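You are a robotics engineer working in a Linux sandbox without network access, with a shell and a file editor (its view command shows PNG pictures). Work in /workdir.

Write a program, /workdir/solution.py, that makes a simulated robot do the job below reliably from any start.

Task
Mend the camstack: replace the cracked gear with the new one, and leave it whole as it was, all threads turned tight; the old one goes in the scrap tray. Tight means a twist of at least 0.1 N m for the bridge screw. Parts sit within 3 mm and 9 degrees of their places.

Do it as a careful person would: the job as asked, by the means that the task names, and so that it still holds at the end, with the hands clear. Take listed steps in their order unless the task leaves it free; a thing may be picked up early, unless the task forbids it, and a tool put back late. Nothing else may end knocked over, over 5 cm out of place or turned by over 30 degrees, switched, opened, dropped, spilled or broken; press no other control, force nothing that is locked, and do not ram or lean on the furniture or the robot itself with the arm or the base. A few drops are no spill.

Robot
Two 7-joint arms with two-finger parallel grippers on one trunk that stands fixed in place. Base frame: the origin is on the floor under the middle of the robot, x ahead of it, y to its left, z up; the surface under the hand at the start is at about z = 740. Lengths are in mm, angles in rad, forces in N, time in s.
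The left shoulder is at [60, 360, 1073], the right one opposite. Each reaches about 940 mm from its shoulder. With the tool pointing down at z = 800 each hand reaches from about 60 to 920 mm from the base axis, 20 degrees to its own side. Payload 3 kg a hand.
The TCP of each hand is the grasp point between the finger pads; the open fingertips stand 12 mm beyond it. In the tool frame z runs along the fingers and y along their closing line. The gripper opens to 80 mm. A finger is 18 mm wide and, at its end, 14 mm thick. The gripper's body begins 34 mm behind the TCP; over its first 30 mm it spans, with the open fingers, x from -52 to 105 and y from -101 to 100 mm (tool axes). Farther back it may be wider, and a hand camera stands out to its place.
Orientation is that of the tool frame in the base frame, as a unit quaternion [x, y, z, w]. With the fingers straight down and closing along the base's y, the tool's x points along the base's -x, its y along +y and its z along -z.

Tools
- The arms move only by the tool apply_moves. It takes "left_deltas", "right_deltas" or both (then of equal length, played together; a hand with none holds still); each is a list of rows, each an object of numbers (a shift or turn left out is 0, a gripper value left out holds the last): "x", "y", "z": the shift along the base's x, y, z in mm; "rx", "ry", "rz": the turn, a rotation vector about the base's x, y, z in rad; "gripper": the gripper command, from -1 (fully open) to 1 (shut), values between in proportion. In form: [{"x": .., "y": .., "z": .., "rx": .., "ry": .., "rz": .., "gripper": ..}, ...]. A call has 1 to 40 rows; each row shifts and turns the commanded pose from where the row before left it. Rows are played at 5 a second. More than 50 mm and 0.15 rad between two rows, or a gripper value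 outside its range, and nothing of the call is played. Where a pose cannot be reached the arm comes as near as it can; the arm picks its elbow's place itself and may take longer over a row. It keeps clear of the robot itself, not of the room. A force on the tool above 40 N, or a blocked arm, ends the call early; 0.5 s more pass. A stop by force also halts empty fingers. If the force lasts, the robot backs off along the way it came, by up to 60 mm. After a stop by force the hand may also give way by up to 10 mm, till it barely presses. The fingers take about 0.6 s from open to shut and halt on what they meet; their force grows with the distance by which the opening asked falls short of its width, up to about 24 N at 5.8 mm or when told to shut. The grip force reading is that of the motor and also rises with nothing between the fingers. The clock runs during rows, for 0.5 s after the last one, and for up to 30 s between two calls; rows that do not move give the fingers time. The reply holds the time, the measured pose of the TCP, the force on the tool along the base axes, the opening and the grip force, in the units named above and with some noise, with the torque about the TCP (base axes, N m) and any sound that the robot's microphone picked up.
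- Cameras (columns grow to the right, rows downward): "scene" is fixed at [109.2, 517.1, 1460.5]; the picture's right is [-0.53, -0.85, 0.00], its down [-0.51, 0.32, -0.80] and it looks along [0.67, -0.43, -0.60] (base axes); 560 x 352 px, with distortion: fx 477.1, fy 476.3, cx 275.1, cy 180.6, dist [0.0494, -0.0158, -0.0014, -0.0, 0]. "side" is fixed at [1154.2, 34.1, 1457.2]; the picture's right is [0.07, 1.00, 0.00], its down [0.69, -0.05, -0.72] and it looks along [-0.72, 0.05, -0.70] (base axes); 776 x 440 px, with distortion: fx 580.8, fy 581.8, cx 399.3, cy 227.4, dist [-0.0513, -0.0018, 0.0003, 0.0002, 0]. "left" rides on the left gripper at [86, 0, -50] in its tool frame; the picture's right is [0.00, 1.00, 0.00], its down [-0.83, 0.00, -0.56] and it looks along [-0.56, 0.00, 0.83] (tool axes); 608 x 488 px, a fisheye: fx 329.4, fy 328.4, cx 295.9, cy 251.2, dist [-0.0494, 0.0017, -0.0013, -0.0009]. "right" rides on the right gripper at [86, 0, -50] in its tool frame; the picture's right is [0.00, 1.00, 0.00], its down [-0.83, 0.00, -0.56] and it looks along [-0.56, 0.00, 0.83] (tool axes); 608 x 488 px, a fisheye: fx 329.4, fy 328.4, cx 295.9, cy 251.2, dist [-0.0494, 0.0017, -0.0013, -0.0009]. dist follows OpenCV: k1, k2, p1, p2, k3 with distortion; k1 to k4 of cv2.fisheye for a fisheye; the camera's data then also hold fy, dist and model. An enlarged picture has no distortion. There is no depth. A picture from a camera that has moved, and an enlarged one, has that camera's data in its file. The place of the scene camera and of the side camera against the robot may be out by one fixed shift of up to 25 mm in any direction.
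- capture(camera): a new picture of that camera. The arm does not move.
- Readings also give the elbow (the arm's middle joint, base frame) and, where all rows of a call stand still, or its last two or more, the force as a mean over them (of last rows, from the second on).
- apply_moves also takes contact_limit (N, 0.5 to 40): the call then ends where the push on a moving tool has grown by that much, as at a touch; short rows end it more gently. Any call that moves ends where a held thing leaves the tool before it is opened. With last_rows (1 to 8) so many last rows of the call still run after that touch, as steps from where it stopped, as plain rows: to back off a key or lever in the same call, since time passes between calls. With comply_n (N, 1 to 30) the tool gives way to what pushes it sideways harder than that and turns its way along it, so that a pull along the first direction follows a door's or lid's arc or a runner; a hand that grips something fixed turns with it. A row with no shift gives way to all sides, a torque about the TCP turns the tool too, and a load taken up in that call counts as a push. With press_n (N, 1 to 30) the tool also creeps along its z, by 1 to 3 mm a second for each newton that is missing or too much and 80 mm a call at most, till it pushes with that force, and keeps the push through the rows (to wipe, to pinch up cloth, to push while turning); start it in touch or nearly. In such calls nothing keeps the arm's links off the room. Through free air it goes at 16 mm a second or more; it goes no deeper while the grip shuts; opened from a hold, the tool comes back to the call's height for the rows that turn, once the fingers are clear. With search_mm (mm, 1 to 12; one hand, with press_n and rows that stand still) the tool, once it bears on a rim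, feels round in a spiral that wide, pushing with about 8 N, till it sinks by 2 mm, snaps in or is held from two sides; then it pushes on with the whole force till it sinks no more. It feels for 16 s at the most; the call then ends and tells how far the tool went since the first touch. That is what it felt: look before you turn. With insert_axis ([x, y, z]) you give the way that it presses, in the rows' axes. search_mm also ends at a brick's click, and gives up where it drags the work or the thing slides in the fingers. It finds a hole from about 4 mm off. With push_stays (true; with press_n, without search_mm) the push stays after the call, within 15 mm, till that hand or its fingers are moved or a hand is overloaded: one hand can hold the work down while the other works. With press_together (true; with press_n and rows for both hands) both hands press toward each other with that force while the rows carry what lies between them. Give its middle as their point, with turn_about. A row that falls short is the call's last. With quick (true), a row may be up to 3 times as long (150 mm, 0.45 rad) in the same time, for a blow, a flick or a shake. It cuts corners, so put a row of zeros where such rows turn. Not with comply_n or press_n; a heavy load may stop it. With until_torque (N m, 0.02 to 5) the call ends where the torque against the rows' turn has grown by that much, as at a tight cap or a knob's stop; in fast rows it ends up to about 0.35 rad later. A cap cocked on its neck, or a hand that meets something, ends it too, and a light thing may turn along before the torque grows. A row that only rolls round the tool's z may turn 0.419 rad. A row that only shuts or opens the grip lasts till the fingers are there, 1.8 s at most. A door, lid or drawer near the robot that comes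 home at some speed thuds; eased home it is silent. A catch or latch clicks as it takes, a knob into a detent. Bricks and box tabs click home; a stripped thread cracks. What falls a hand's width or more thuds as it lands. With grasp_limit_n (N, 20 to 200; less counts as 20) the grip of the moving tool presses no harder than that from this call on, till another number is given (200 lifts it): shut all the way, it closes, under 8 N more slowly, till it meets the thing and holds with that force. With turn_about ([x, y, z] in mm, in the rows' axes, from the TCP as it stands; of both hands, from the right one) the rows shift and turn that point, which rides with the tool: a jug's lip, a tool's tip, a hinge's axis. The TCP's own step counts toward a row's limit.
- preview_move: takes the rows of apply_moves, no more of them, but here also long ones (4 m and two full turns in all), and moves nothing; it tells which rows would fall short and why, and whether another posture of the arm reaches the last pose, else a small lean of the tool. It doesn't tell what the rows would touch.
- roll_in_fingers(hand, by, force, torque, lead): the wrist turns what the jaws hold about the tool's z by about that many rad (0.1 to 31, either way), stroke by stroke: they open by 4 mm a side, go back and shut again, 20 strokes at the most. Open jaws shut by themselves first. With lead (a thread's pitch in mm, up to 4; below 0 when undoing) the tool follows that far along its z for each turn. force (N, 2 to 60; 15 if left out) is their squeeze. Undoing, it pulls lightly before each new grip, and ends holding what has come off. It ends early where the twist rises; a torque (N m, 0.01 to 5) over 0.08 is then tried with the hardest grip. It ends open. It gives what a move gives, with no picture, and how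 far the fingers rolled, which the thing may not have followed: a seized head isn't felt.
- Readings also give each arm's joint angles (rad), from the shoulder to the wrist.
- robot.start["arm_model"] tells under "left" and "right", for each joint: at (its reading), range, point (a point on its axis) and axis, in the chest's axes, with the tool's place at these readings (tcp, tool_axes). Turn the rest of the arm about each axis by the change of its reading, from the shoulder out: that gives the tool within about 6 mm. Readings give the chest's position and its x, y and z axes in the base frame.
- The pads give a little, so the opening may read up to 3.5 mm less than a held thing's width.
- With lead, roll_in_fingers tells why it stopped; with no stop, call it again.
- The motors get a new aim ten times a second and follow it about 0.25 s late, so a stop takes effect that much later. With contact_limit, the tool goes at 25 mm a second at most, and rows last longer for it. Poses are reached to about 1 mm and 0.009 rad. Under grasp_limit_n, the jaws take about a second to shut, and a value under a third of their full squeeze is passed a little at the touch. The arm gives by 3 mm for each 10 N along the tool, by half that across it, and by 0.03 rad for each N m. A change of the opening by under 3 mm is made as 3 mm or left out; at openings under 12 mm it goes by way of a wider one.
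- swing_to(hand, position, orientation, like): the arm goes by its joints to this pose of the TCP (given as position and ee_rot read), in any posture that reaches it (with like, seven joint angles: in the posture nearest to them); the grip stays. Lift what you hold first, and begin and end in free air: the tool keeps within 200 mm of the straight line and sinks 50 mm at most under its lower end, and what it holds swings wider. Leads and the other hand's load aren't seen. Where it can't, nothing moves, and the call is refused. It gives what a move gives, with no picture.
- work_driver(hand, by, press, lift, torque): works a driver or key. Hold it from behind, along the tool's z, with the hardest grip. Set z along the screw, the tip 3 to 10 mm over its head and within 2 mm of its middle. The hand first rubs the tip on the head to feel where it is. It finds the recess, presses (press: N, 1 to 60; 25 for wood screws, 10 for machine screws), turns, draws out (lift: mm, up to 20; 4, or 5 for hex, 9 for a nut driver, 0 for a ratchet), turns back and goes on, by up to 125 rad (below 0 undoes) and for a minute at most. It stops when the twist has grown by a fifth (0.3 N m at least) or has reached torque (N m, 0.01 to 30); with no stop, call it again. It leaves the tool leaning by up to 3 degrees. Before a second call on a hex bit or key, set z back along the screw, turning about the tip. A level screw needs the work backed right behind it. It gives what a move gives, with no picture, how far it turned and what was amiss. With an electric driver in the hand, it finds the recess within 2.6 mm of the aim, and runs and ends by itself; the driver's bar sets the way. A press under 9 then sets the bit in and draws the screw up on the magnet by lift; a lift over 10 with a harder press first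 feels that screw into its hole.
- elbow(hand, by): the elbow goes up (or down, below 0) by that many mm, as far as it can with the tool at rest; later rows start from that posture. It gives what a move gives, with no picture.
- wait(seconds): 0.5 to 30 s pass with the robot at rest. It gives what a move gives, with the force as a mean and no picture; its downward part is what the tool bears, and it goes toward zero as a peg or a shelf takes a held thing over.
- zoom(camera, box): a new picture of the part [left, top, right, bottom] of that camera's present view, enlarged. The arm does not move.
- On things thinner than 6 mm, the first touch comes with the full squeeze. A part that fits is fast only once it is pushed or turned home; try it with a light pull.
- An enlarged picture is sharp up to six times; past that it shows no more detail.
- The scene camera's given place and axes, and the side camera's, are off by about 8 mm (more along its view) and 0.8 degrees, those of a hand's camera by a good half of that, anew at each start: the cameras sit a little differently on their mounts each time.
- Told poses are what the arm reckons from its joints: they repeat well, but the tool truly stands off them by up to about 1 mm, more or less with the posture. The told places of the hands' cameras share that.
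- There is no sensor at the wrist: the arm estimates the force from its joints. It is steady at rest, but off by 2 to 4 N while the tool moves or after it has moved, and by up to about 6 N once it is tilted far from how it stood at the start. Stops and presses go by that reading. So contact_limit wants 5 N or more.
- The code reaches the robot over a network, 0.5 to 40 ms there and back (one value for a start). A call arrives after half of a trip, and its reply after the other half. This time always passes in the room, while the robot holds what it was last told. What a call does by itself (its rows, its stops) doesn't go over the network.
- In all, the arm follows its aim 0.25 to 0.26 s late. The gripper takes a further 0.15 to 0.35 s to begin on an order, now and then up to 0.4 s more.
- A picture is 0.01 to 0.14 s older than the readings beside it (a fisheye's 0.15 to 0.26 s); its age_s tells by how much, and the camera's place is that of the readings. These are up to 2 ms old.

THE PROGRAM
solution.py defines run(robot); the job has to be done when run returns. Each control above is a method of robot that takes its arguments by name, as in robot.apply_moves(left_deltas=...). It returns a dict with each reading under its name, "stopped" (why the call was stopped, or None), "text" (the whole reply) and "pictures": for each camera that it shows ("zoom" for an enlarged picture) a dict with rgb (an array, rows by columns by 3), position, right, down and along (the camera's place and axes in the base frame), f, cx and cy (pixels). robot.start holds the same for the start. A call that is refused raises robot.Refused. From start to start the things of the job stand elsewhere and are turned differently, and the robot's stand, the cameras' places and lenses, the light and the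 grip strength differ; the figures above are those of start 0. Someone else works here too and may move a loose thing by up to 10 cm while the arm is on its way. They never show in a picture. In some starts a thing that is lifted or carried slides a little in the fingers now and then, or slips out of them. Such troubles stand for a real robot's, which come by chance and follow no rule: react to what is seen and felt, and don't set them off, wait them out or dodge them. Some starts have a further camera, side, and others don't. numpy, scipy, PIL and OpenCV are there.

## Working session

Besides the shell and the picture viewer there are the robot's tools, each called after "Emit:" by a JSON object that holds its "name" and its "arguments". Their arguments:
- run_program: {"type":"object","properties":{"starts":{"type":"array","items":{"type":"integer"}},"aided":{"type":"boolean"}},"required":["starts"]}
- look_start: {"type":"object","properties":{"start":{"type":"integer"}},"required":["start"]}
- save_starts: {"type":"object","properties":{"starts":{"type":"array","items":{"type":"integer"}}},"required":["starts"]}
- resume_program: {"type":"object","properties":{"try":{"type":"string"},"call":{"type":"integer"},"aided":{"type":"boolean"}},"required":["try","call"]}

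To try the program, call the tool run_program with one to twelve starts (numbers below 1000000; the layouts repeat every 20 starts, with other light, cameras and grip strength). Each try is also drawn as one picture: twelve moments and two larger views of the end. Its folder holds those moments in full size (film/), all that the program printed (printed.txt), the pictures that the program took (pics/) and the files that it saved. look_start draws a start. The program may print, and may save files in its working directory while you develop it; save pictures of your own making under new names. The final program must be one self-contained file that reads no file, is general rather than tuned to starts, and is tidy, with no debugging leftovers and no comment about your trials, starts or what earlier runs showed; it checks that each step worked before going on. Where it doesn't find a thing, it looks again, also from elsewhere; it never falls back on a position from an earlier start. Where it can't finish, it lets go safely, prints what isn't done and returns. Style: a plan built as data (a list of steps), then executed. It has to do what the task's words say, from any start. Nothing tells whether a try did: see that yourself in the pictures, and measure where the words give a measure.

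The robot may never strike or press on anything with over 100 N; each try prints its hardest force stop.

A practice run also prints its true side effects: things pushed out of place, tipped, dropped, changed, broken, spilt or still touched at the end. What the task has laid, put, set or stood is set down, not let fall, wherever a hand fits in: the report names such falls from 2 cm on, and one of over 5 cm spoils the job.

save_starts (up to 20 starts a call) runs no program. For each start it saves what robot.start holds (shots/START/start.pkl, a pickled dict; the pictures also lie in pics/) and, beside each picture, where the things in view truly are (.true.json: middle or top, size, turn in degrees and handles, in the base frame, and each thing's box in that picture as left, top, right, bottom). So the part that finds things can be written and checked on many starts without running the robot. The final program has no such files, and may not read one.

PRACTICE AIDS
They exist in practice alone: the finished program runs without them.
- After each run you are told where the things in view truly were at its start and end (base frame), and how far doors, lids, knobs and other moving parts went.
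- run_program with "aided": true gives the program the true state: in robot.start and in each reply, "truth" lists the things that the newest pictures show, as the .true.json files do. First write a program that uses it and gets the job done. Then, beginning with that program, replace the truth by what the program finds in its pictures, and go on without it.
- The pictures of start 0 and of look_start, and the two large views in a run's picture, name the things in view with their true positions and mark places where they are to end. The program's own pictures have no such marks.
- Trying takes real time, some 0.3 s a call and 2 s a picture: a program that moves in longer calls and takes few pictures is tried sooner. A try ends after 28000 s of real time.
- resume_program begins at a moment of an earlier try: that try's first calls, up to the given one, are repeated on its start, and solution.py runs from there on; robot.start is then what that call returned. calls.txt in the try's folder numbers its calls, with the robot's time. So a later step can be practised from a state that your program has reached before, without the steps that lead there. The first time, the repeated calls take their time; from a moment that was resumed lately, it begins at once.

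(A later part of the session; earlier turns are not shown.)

```bash
cd /workdir; cat src/f_job.py; cat dev/dbg.py dev/mk.sh dev/s.py
```

```text
# ---------------------------------------------------------------- the job

# The height of each part's underside on the camstack.
SEATS = {BRIDGE: BRIDGE_SEAT, OLD_GEAR: GEAR_SEAT, NEW_GEAR: GEAR_SEAT,
         **{cam: GEAR_SEAT + GEAR_HEIGHT + CAM_HEIGHT * level for level, cam in enumerate(reversed(CAMS))}}
TAKE_OFF_GRIPS = {**{shape: FITTING_GRIPS[shape][0] for shape in (BRIDGE, *CAMS)},
                  CAMS[-1]: grip_from_behind(17, CAM_WIDTH), OLD_GEAR: grip_from_behind(12.5, GEAR_WIDTH)}
SCREWS = {"left screw": SCREW_Y, "right screw": -SCREW_Y}
PITCH = 1.0
FINGERTIPS = (0, 0, FINGERTIP)

# From these the camera is calibrated: the TCP's place from the camstack's foot, and the wrist's turn.
CALIBRATION_VIEWS = {"left": [((-15, 60, 215), 80), ((-50, -10, 170), 0), ((-15, 70, 200), 0), ((-40, 40, 190), -80)],
                     "right": [((-30, -90, 240), -50), ((-70, -20, 190), 10), ((-30, -60, 220), 80)]}
HANDOVER = tool_pose((560, -20, 950), radians(200), pi / 2 * heading(radians(20)))


class Job(Worker):
    """The steps of the job. After a failure each can be run again."""

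    def __init__(self, robot):
        super().__init__(robot)
        self.driver_home = None

    def on_camstack(self, x, y, z):
        return carry(self.places[CAMSTACK], (x, y, z))

    def seat(self, shape):
        return shifted(self.places[CAMSTACK], UP * SEATS[shape])

    def feel(self, point, probe):
        """Lower a point of the left tool onto the work near point; returns how much higher it touches."""
        hand = self.left
        self.travel(hand, hand.aimed(point + UP * 14, probe), None if hand.load else 0)
        if hand.move(shifted(hand.tool, UP * -22), step=1.5, touch=6):
            raise Failed("nothing was felt where the camstack should be")
        height = carry(hand.tool, probe)[2] - point[2]
        self.go(hand, shifted(hand.tool, UP * 8))
        return height

    # ----- getting to know the workplace

    def calibrate(self, name):
        """Measure how a hand's camera sits on its mount; the left one also fixes the camstack's pose."""
        hand, views = getattr(self, name), []
        hand.camera_error = np.eye(4)
        for offset, turn in CALIBRATION_VIEWS[name]:
            self.travel(hand, hand.aimed(self.places[CAMSTACK][:3, 3] + offset, turn=radians(turn)), 80)
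            views.append(hand.zoom(carry(self.places[CAMSTACK], CAMSTACK.corners[:8]), 35))
        place, error = calibration(views, self.places[CAMSTACK], FLAT if hand is self.left else (1, 1, 0, 0, 0, 0.001))
        if min(support(view.moved(error), CAMSTACK, place) for view in views) < SEEN:
            raise Failed(f"the {name} camera's pictures of the camstack do not agree")
        if hand is self.left:
            self.places[CAMSTACK] = place
            self.table += self.feel(self.on_camstack(0, SCREW_Y / 2, BRIDGE_TOP), FINGERTIPS)
            self.places[CAMSTACK], error = calibration(views, at_height(place, self.table), FLAT)
        hand.camera_error = error

    def find_the_rest(self):
        missing = self.survey([LEAFLET, BLOCK, NEW_GEAR, TRAY, DRIVER])
        self.find(*[shape for shape in missing if shape not in (LEAFLET, BLOCK)])

    def lay_out_new_gear(self):
        if self.holder(NEW_GEAR):
            self.set_aside(self.holder(NEW_GEAR), (540, 20))
        self.bring_within_reach(NEW_GEAR, [self.left], FITTING_GRIPS[NEW_GEAR])

    # ----- the screwdriver

    def pick(self, hand, shape, grip):
        super().pick(hand, shape, grip)
        if shape is DRIVER and self.driver_home is None:
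            self.driver_home = self.on_table(DRIVER, hand.tool @ hand.held)

    def hanging_driver(self):
        """The pose in which the screwdriver goes from hand to hand: tip down in the right one."""
        place = HANDOVER @ self.right.held
        return pose(place[:3, 3], np.cross(place[:3, 0], -UP)) @ pose(-place[:3, 3]) @ place

    def take_driver(self):
        """The right hand holds the screwdriver up by its shaft, and the left takes it from behind."""
        left, right = self.hands
        if left.load is DRIVER:
            return
        if left.load:
            self.set_aside(left)
        self.fetch(DRIVER, right, SHAFT_GRIPS)
        self.travel(right, HANDOVER)
        self.look_in_hand(right)
        self.go(right, self.hanging_driver() @ inverse(right.held))
        place = right.tool @ right.held
        point, across = carry(place, (PALM - DRIVER_END, 0, 0)), atan2(place[1, 1], place[0, 1]) - pi / 2
        tool = left.aimed(point, turn=wrap(across - left.easy_yaw(point), pi))
        self.travel(left, shifted(tool, UP * 65), 54, alone=False)
        self.go(left, shifted(tool, UP * 55))
        left.move(shifted(tool, UP * -8), step=4, touch=6)
        self.check_load(right)
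        if abs(left.tool[2, 3] - point[2]) < 9:
            left.open_to(0)
        if abs(left.width - 33) > 3:
            left.open_to(54)
            self.go(left, shifted(tool, UP * 65))
            raise Failed("the left hand did not get hold of the screwdriver")
        left.load, left.held = DRIVER, inverse(left.tool) @ at_height(place, left.tool[2, 3] + PALM - DRIVER_END)
        left.grip, right.load = Grip(inverse(left.held), left.width, 54), None
        right.open_to(30)
        self.go(right, right.tool @ pose((0, 0, -80)))

    def give_driver_back(self):
        """The right hand takes the screwdriver by its shaft again and keeps it."""
        left, right = self.hands
        if left.load is not DRIVER:
            return
        place = self.hanging_driver()
        self.travel(left, place @ inverse(left.held))
        self.look_in_hand(left)
        self.go(left, place @ inverse(left.held))
        tool = place @ inverse(right.held)
        back = tool @ pose((0, 0, -80))
        self.travel(right, back, 30, alone=False)
        if right.move(tool, touch=8):
            right.open_to(0)
        if abs(right.width - right.grip.width) > 2:
            right.open_to(30)
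            self.go(right, back)
            self.check_load(left)
            raise Failed("the right hand did not get hold of the screwdriver")
        right.load, left.load = DRIVER, None
        left.open_to(54)
        self.go(left, shifted(left.tool, UP * 65))
        self.park(left)

    def aim_driver(self, screw):
        """Set the tip over the screw, after measuring the one against the other in the same view."""
        hand, beside = self.left, self.on_camstack(0, SCREWS[screw] / 2, BRIDGE_TOP)
        self.travel(hand, hand.aimed(beside + UP * 30, carry(hand.held, (DRIVER_END, 0, 0))))
        self.look_in_hand(hand)
        hand.held = hand.held @ pose((self.feel(beside, carry(hand.held, (DRIVER_END, 0, 0))), 0, 0))
        tool = hand.tool
        place = self.inspect(hand, DRIVER_TIP, [tool @ hand.held], 8, 0, tool[:3, :2].T, (0, 3, 3, 0, 0, 0), IN_HAND)
        bridge = self.inspect(hand, BRIDGE, [self.seat(BRIDGE)], 3, 0.02, least=IN_HAND)
        if place is None or bridge is None:
            raise Failed("the tip or the bridge could not be made out")
        tip = carry(inverse(tool) @ place, (DRIVER_END, 0, 0))
        head = carry(bridge, (0, SCREWS[screw], BRIDGE_HEIGHT + HEAD_HEIGHT))
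        self.go(hand, hand.aimed(beside + UP * 14, tip))
        self.go(hand, hand.aimed(head + UP * 10, tip))
        self.go(hand, hand.aimed(head + UP * 6, tip))

    def drive(self, screw, by, torque):
        """Turn a screw with the screwdriver; returns the reply."""
        self.take_driver()
        self.aim_driver(screw)
        reply = self.left.call("work_driver", hand="left", by=by, press=10, lift=4, torque=torque)
        self.go(self.left, shifted(self.left.tool, UP * 30))
        return reply

    def loosen(self, screw):
        reply = self.drive(screw, -3, 1.0)
        if reply["stopped"]:
            raise Failed(f"the {screw} was not loosened ({reply['stopped']})")

    def tighten(self, screw):
        reply = self.drive(screw, 9, 0.3)
        if "twist" not in (reply["stopped"] or ""):
            raise Failed(f"the {screw} is not tight yet ({reply['stopped'] or 'it still turns'})")

    def put_driver_home(self):
        """Lay the screwdriver where it was, or a little nearer if that is beyond the reach."""
        self.give_driver_back()
        home = self.driver_home
        nearer = self.right.bearing(home[:3, 3]) + pi
        self.deliver(DRIVER, [[home]] + [[shifted(home, (*distance * heading(nearer + turn), 0))
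                                          for turn in (0, -0.6, 0.6, -1.2, 1.2)] for distance in (14, 28)])

    # ----- the screws between the fingers

    def screw_height(self, screw):
        """How far the screw stands above its seat, as the fingertips feel it."""
        return self.feel(self.on_camstack(0, SCREWS[screw], BRIDGE_TOP + HEAD_HEIGHT), FINGERTIPS)

    def roll_screw(self, screw, height, **how):
        """Take the head with the fingertips and roll it; returns why that stopped."""
        hand = self.left
        tool = hand.aimed(self.on_camstack(0, SCREWS[screw], BRIDGE_TOP + max(height - 0.5, 0) + 0.9), FINGERTIPS)
        self.go(hand, shifted(tool, UP * 8), opening=20)
        hand.move(tool, step=2, touch=6)
        stopped = hand.call("roll_in_fingers", hand="left", **how)["stopped"] or ""
        if "come off" in stopped:
            hand.move(shifted(hand.tool, UP * -8), step=1, touch=5)
        hand.open_to(20)
        self.go(hand, shifted(hand.tool, UP * 15))
        return stopped

    def unscrew(self, screw):
        """Turn a loosened screw out of its thread and leave it standing in the bridge."""
        self.give_driver_back()
        before = -PITCH
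        for _ in range(4):
            height = self.screw_height(screw)
            if height < before + PITCH / 2 and height < 3:
                self.loosen(screw)
                break
            if "come off" in self.roll_screw(screw, height, by=-31, force=25, lead=-PITCH):
                return
            before = height
        raise Failed(f"the {screw} has not come out")

    def run_in(self, screw):
        """Turn a screw down till less than a turn is left."""
        for _ in range(4):
            height = self.screw_height(screw)
            if height < PITCH:
                return
            self.roll_screw(screw, height, by=min(31, 2 * pi * height / PITCH + 3), force=15, lead=PITCH, torque=0.05)
        raise Failed(f"the {screw} does not go in")

    # ----- the parts on the shaft

    def is_seated(self, shape):
        return shape in self.places and norm((self.places[shape] - self.seat(shape))[:3, 3]) < 2.5

    def find(self, *shapes):
        """A part that is missed near the shaft or over the tray is first looked for there."""
        super().find(*[shape for shape in shapes if not (self.spot_on_shaft(shape) or self.spot_in_tray(shape))])

    def spot_near(self, hand, shape, seen_as, guesses, reach):
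        self.travel(hand, hand.aimed(guesses[0][:3, 3] + UP * (HOVER + 25)), None if hand.load else 80)
        place = self.inspect(hand, seen_as, guesses, reach, shape.period / 2, least=IN_HAND)
        if place is not None:
            self.places[shape] = place
            self.strayed.discard(shape)
        return place is not None

    def was_near(self, shape, other):
        return shape in self.places and norm((self.places[shape] - self.places[other])[:2, 3]) < 70

    def spot_on_shaft(self, shape):
        if shape not in SEATS or not self.was_near(shape, CAMSTACK):
            return False
        guesses = [at_height(self.seat(shape), self.table + z) for z in (SEATS[shape], SHOULDER, BRIDGE_TOP)]
        return self.spot_near(self.left, shape, shape.mounted or shape, guesses, 3)

    def spot_in_tray(self, shape):
        if shape is not OLD_GEAR or not self.was_near(shape, TRAY):
            return False
        return self.spot_near(self.right, shape, shape, [shifted(self.places[TRAY], UP * TRAY_FLOOR)], 28)

    def take_off(self, shape):
        hand = self.left
        if shape not in self.places and hand.load is not shape:
            self.places[shape] = self.seat(shape)
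        self.find(*self.strayed)
        if hand.load is not shape and not self.is_loose(shape):
            self.pick(hand, shape, TAKE_OFF_GRIPS[shape] if self.is_seated(shape) else ANY_GRIPS[shape][0])
            self.go(hand, shifted(hand.tool, UP * (BRIDGE_TOP + 12 - SEATS[shape])), step=6)
        if hand.load is shape:
            self.set_aside(hand)

    def put_on(self, shape):
        """Lower a part over the shaft as far as the palm allows, and let it slide onto its seat."""
        hand = self.left
        self.find(*self.strayed)
        if self.is_seated(shape):
            return
        self.fetch(shape, hand, FITTING_GRIPS[shape])
        seats = [self.seat(shape) @ flat_pose((0, 0, 0), turn * pi / 2) for turn in range(4 if shape is NEW_GEAR else 1)]
        seat = min(seats, key=lambda place: abs(wrap(yaw_and_lean(place @ inverse(hand.held))[0] + pi / 2)))
        above = at_height(seat, self.table + BRIDGE_TOP + 9)
        self.travel(hand, above @ inverse(hand.held))
        self.look_in_hand(hand)
        self.go(hand, above @ inverse(hand.held))
        tool = seat @ inverse(hand.held)
        lowest = max(tool[2, 3] - 1, self.table + BRIDGE_TOP - PALM + 1.5)
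        hand.move(at_height(hand.tool, lowest), step=3, touch=6)
        if hand.tool[2, 3] > lowest + 3:
            hand.play([{}] * 10, press_n=8, search_mm=3)
            hand.move(at_height(hand.tool, lowest), step=3, touch=6)
        self.check_load(hand)
        if hand.tool[2, 3] > lowest + 3:
            self.go(hand, above @ inverse(hand.held), step=10)
            self.set_aside(hand)
            raise Failed(f"the {shape.name} does not go onto the shaft")
        self.let_go(hand)
        self.places[shape] = seat
        self.look_again(hand, shape)
        if not self.is_seated(shape):
            raise Failed(f"the {shape.name} is not on its seat")

    def scrap_old_gear(self):
        self.find(TRAY, *self.strayed - {TRAY})
        if not self.is_scrapped():
            floor = shifted(self.places[TRAY], UP * TRAY_FLOOR)
            self.deliver(OLD_GEAR, [[floor @ flat_pose((0, 0, 0), yaw) for yaw in np.radians(ALL_ROUND)]])
            self.find(TRAY)
        if not self.is_scrapped():
            raise Failed("the cracked gear does not lie in the tray")

    def is_scrapped(self):
        return OLD_GEAR in self.places and abs(carry(inverse(self.places[TRAY]), self.places[OLD_GEAR][:3, 3])).max() < 30

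    # ----- the end

    def check_screws(self):
        for screw in SCREWS:
            if self.screw_height(screw) > 0.7:
                raise Failed(f"the {screw} stands above its seat")


PLAN = [
    ("find the camstack", Job.find, CAMSTACK),
    ("calibrate the left camera", Job.calibrate, "left"),
    ("calibrate the right camera", Job.calibrate, "right"),
    ("find the other things", Job.find_the_rest),
    ("lay out the new gear", Job.lay_out_new_gear),
    *[(f"loosen the {screw}", Job.loosen, screw) for screw in SCREWS],
    *[(f"unscrew the {screw}", Job.unscrew, screw) for screw in SCREWS],
    *[(f"take off the {part.name}", Job.take_off, part) for part in (BRIDGE, *CAMS, OLD_GEAR)],
    *[(f"put on the {part.name}", Job.put_on, part) for part in (NEW_GEAR, *reversed(CAMS), BRIDGE)],
    *[(f"run in the {screw}", Job.run_in, screw) for screw in SCREWS],
    *[(f"tighten the {screw}", Job.tighten, screw) for screw in SCREWS],
    ("put the screwdriver back", Job.put_driver_home),
    ("put the cracked gear in the scrap tray", Job.scrap_old_gear),
    ("check that the screws are down", Job.check_screws),
    ("move the hands clear", Job.clear_hands),
]
WINDING_UP = [("lay down what the hands hold", Job.empty_hands), ("move the hands clear", Job.clear_hands)]
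TRIES = 6


def attempt(robot, job, text, action, *arguments):
    """Run one step, again after each failure; tells whether it was done."""
    for _ in range(TRIES):
        try:
            action(job, *arguments)
            return True
        except (Failed, robot.Refused) as trouble:
            print(f"{text}: {trouble}")
    return False


def run(robot):
    job = Job(robot)
    for number, step in enumerate(PLAN):
        if not attempt(robot, job, *step):
            for last_step in WINDING_UP:
                attempt(robot, job, *last_step)
            print("Not done: " + "; ".join(text for text, *_ in PLAN[number:-1]))
            return
    print("The camstack is mended.")


# ================================================================ DEV ONLY
import builtins,pickle,os,traceback
np.set_printoptions(precision=2,suppress=True,linewidth=220)
LOG=open('log.txt','w'); DBG=dict(n=0,T={},job=None,calls=0)
def log(*a): builtins.print(*a,file=LOG,flush=True)
TN={'camstack':'bearing bridge','screwdriver':'cross screwdriver','bridge':'bearing bridge','blue cam':'blue wave cam','green cam':'green blind hem cam','yellow cam':'yellow scallop cam','red cam':'red zigzag cam'}
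def pp(F): return '(%.1f %.1f %.1f y%.1f)'%(*F[:3,3],np.degrees(yaw_of(F)))
def tp(F):
    y,l=yaw_and_lean(F); return '(%.1f %.1f %.1f y%.1f l%.1f)'%(*F[:3,3],np.degrees(y),np.degrees(norm(l)))
def tr(name):
    t=[t for t in DBG['T'] if t['name']==TN.get(name,name)]
    return ' '.join('T%s y%.0f t%s'%(x['centre'],x['yaw'],x['tilt']) for x in t)
_call=Hand.call
def call(s,control,**k):
    r=_call(s,control,**k); DBG['calls']+=1
    if 'truth' in r and control in('zoom','capture'): DBG['T']=r['truth']
    if control in('work_driver','roll_in_fingers') or 'search_mm' in k:
        log('  #%d'%DBG['calls'],control,{a:b for a,b in k.items() if 'deltas' not in a},'t',r['time_s'],tp(s.tool),'w',s.width,'|',r['stopped'],'|',[l for l in r['text'].split('\n') if not l.startswith(('time_s','left_','right_','chest','left joints','right joints','stopped'))])
    return r
Hand.call=call
_move=Hand.move
def move(s,goal,**k):
    ok=_move(s,goal,**k); st=s.readings['stopped']
    log('      #%d'%DBG['calls'],s.name[0],'mv',tp(goal),'err',(s.tool-goal)[:3,3].round(1),'%.1f'%np.degrees(norm(turn_between(goal,s.tool))),'w',s.width,'F',s.readings[s.name+'_ft_force'],('touch' if 'changed by as much' in st else 'STOP '+st[:110]) if st else '' if ok else 'SHORT')
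    return ok
Hand.move=move
def wrapview(name):
    f=getattr(Hand,name)
    def g(s,*a):
        v=f(s,*a); DBG['n']+=1; DBG['v']=v
        p={k:x for k,x in v.picture.items() if k!='rgb'}; p['jpg']=cv2.imencode('.jpg',v.rgb,[1,96])[1]
        pickle.dump(dict(picture=p,error=s.camera_error,tool=s.tool,truth=DBG['T'],hand=s.name),open('v%03d.pkl'%DBG['n'],'wb')); return v
    setattr(Hand,name,g)
wrapview('zoom'); wrapview('capture')
_support=support
def support(view,shape,place):
    q=_support(view,shape,place); DBG.setdefault('fits',[]).append((q,place)); return q
_inspect=Worker.inspect
def inspect(s,hand,shape,guesses,*a,**k):
    DBG['fits']=[]; p=_inspect(s,hand,shape,guesses,*a,**k); guess=guesses[0]
    i=max(range(len(DBG['fits'])),key=lambda i:(DBG['fits'][i][1] is p,DBG['fits'][i][0])); q,pl=DBG['fits'][i]; d=inverse(hand.tool)
    log('    v%03d'%DBG['n'],hand.name[0],'inspect',shape.name,'%.2f'%q,'OK' if p is not None else 'NO',*(['g%d/%d(%.2f)'%(i,len(DBG['fits']),DBG['fits'][0][0])] if len(DBG['fits'])>1 else []),pp(pl),'moved',(pl-guess)[:3,3].round(1),np.degrees(turn_between(guess,pl)).round(1),tr(shape.name),*(['in tool',(d@pl)[:3,3].round(1)] if hand.load is shape else []))
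    pickle.dump(dict(shape=shape.name,guess=guess,place=pl,a=a,k=k),open('i%03d.pkl'%DBG['n'],'wb'))
    return p
Worker.inspect=inspect
_calibration=calibration
def calibration(views,guess,freedom):
    p,e=_calibration(views,guess,freedom)
    log('    calibration',pp(p),e[:3,3],np.degrees(turn_between(np.eye(4),e)),[round(_support(v.moved(e),CAMSTACK,p),2) for v in views],tr('camstack')); return p,e
_feel=Job.feel
def feel(s,*a):
    h=_feel(s,*a); log('    feel %.2f'%h); return h
Job.feel=feel
_pick=Worker.pick
def pick(s,hand,shape,grip):
    log('   pick',hand.name,shape.name,tp(s.places[shape]@grip.tool)); _pick(s,hand,shape,grip); log('   picked w',hand.width)
Worker.pick=pick
SHAPES={x.name:x for x in (*CAMS,NEW_GEAR,OLD_GEAR,CAMSTACK,BRIDGE,DRIVER,TRAY,BLOCK,LEAFLET)}
def state(job):
    return dict(table=job.table,places={k.name:v for k,v in job.places.items()},strayed=[k.name for k in job.strayed],extra={k:v for k,v in vars(job).items() if k not in('left','right','hands','table','places','strayed')},
        hands=[dict(error=h.camera_error,load=h.load and h.load.name,grip=h.grip and vars(h.grip),held=h.held,mount=h.mount,lens={k:v for k,v in h.lens.items() if k!='rgb'},size=h.lens['rgb'].shape) for h in job.hands])
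_attempt=attempt
def attempt(robot,job,text,action,*a):
    n=[p[0] for p in PLAN].index(text) if text in [p[0] for p in PLAN] else -1
    log('== step',n,text,'t',job.left.readings['time_s'],'call',DBG['calls']); DBG['job']=job
    pickle.dump(state(job),open('state%02d.pkl'%n,'wb'))
    def act(job,*a):
        try: action(job,*a)
        except Exception as e:
            log('!! FAILED',text,':',e,'t',job.left.readings['time_s'])
            if not isinstance(e,Failed): log(traceback.format_exc())
            raise
    return _attempt(robot,job,text,act,*a)
#!/bin/bash
# mk.sh [clean | extra.py ...] : build solution.py
cd /workdir
if [ "$1" = clean ]; then cat src/*.py > solution.py; else cat src/*.py dev/dbg.py "$@" > solution.py; fi
python3 -m pyflakes solution.py 2>/dev/null | head; python3 -c "
import os; os.chdir('/tmp'); exec(open('/workdir/solution.py').read())"
# s.py run cols size start:n[p] ...
exec(open('/workdir/dev/off.py').read())
run,cols,size=sys.argv[1],int(sys.argv[2]),int(sys.argv[3])
sheet([vshow(f"/workdir/runs/{run}_start{a.split(':')[0]}",int(a.split(':')[1].rstrip('p')),size,a.endswith('p')) for a in sys.argv[4:]],cols)
```

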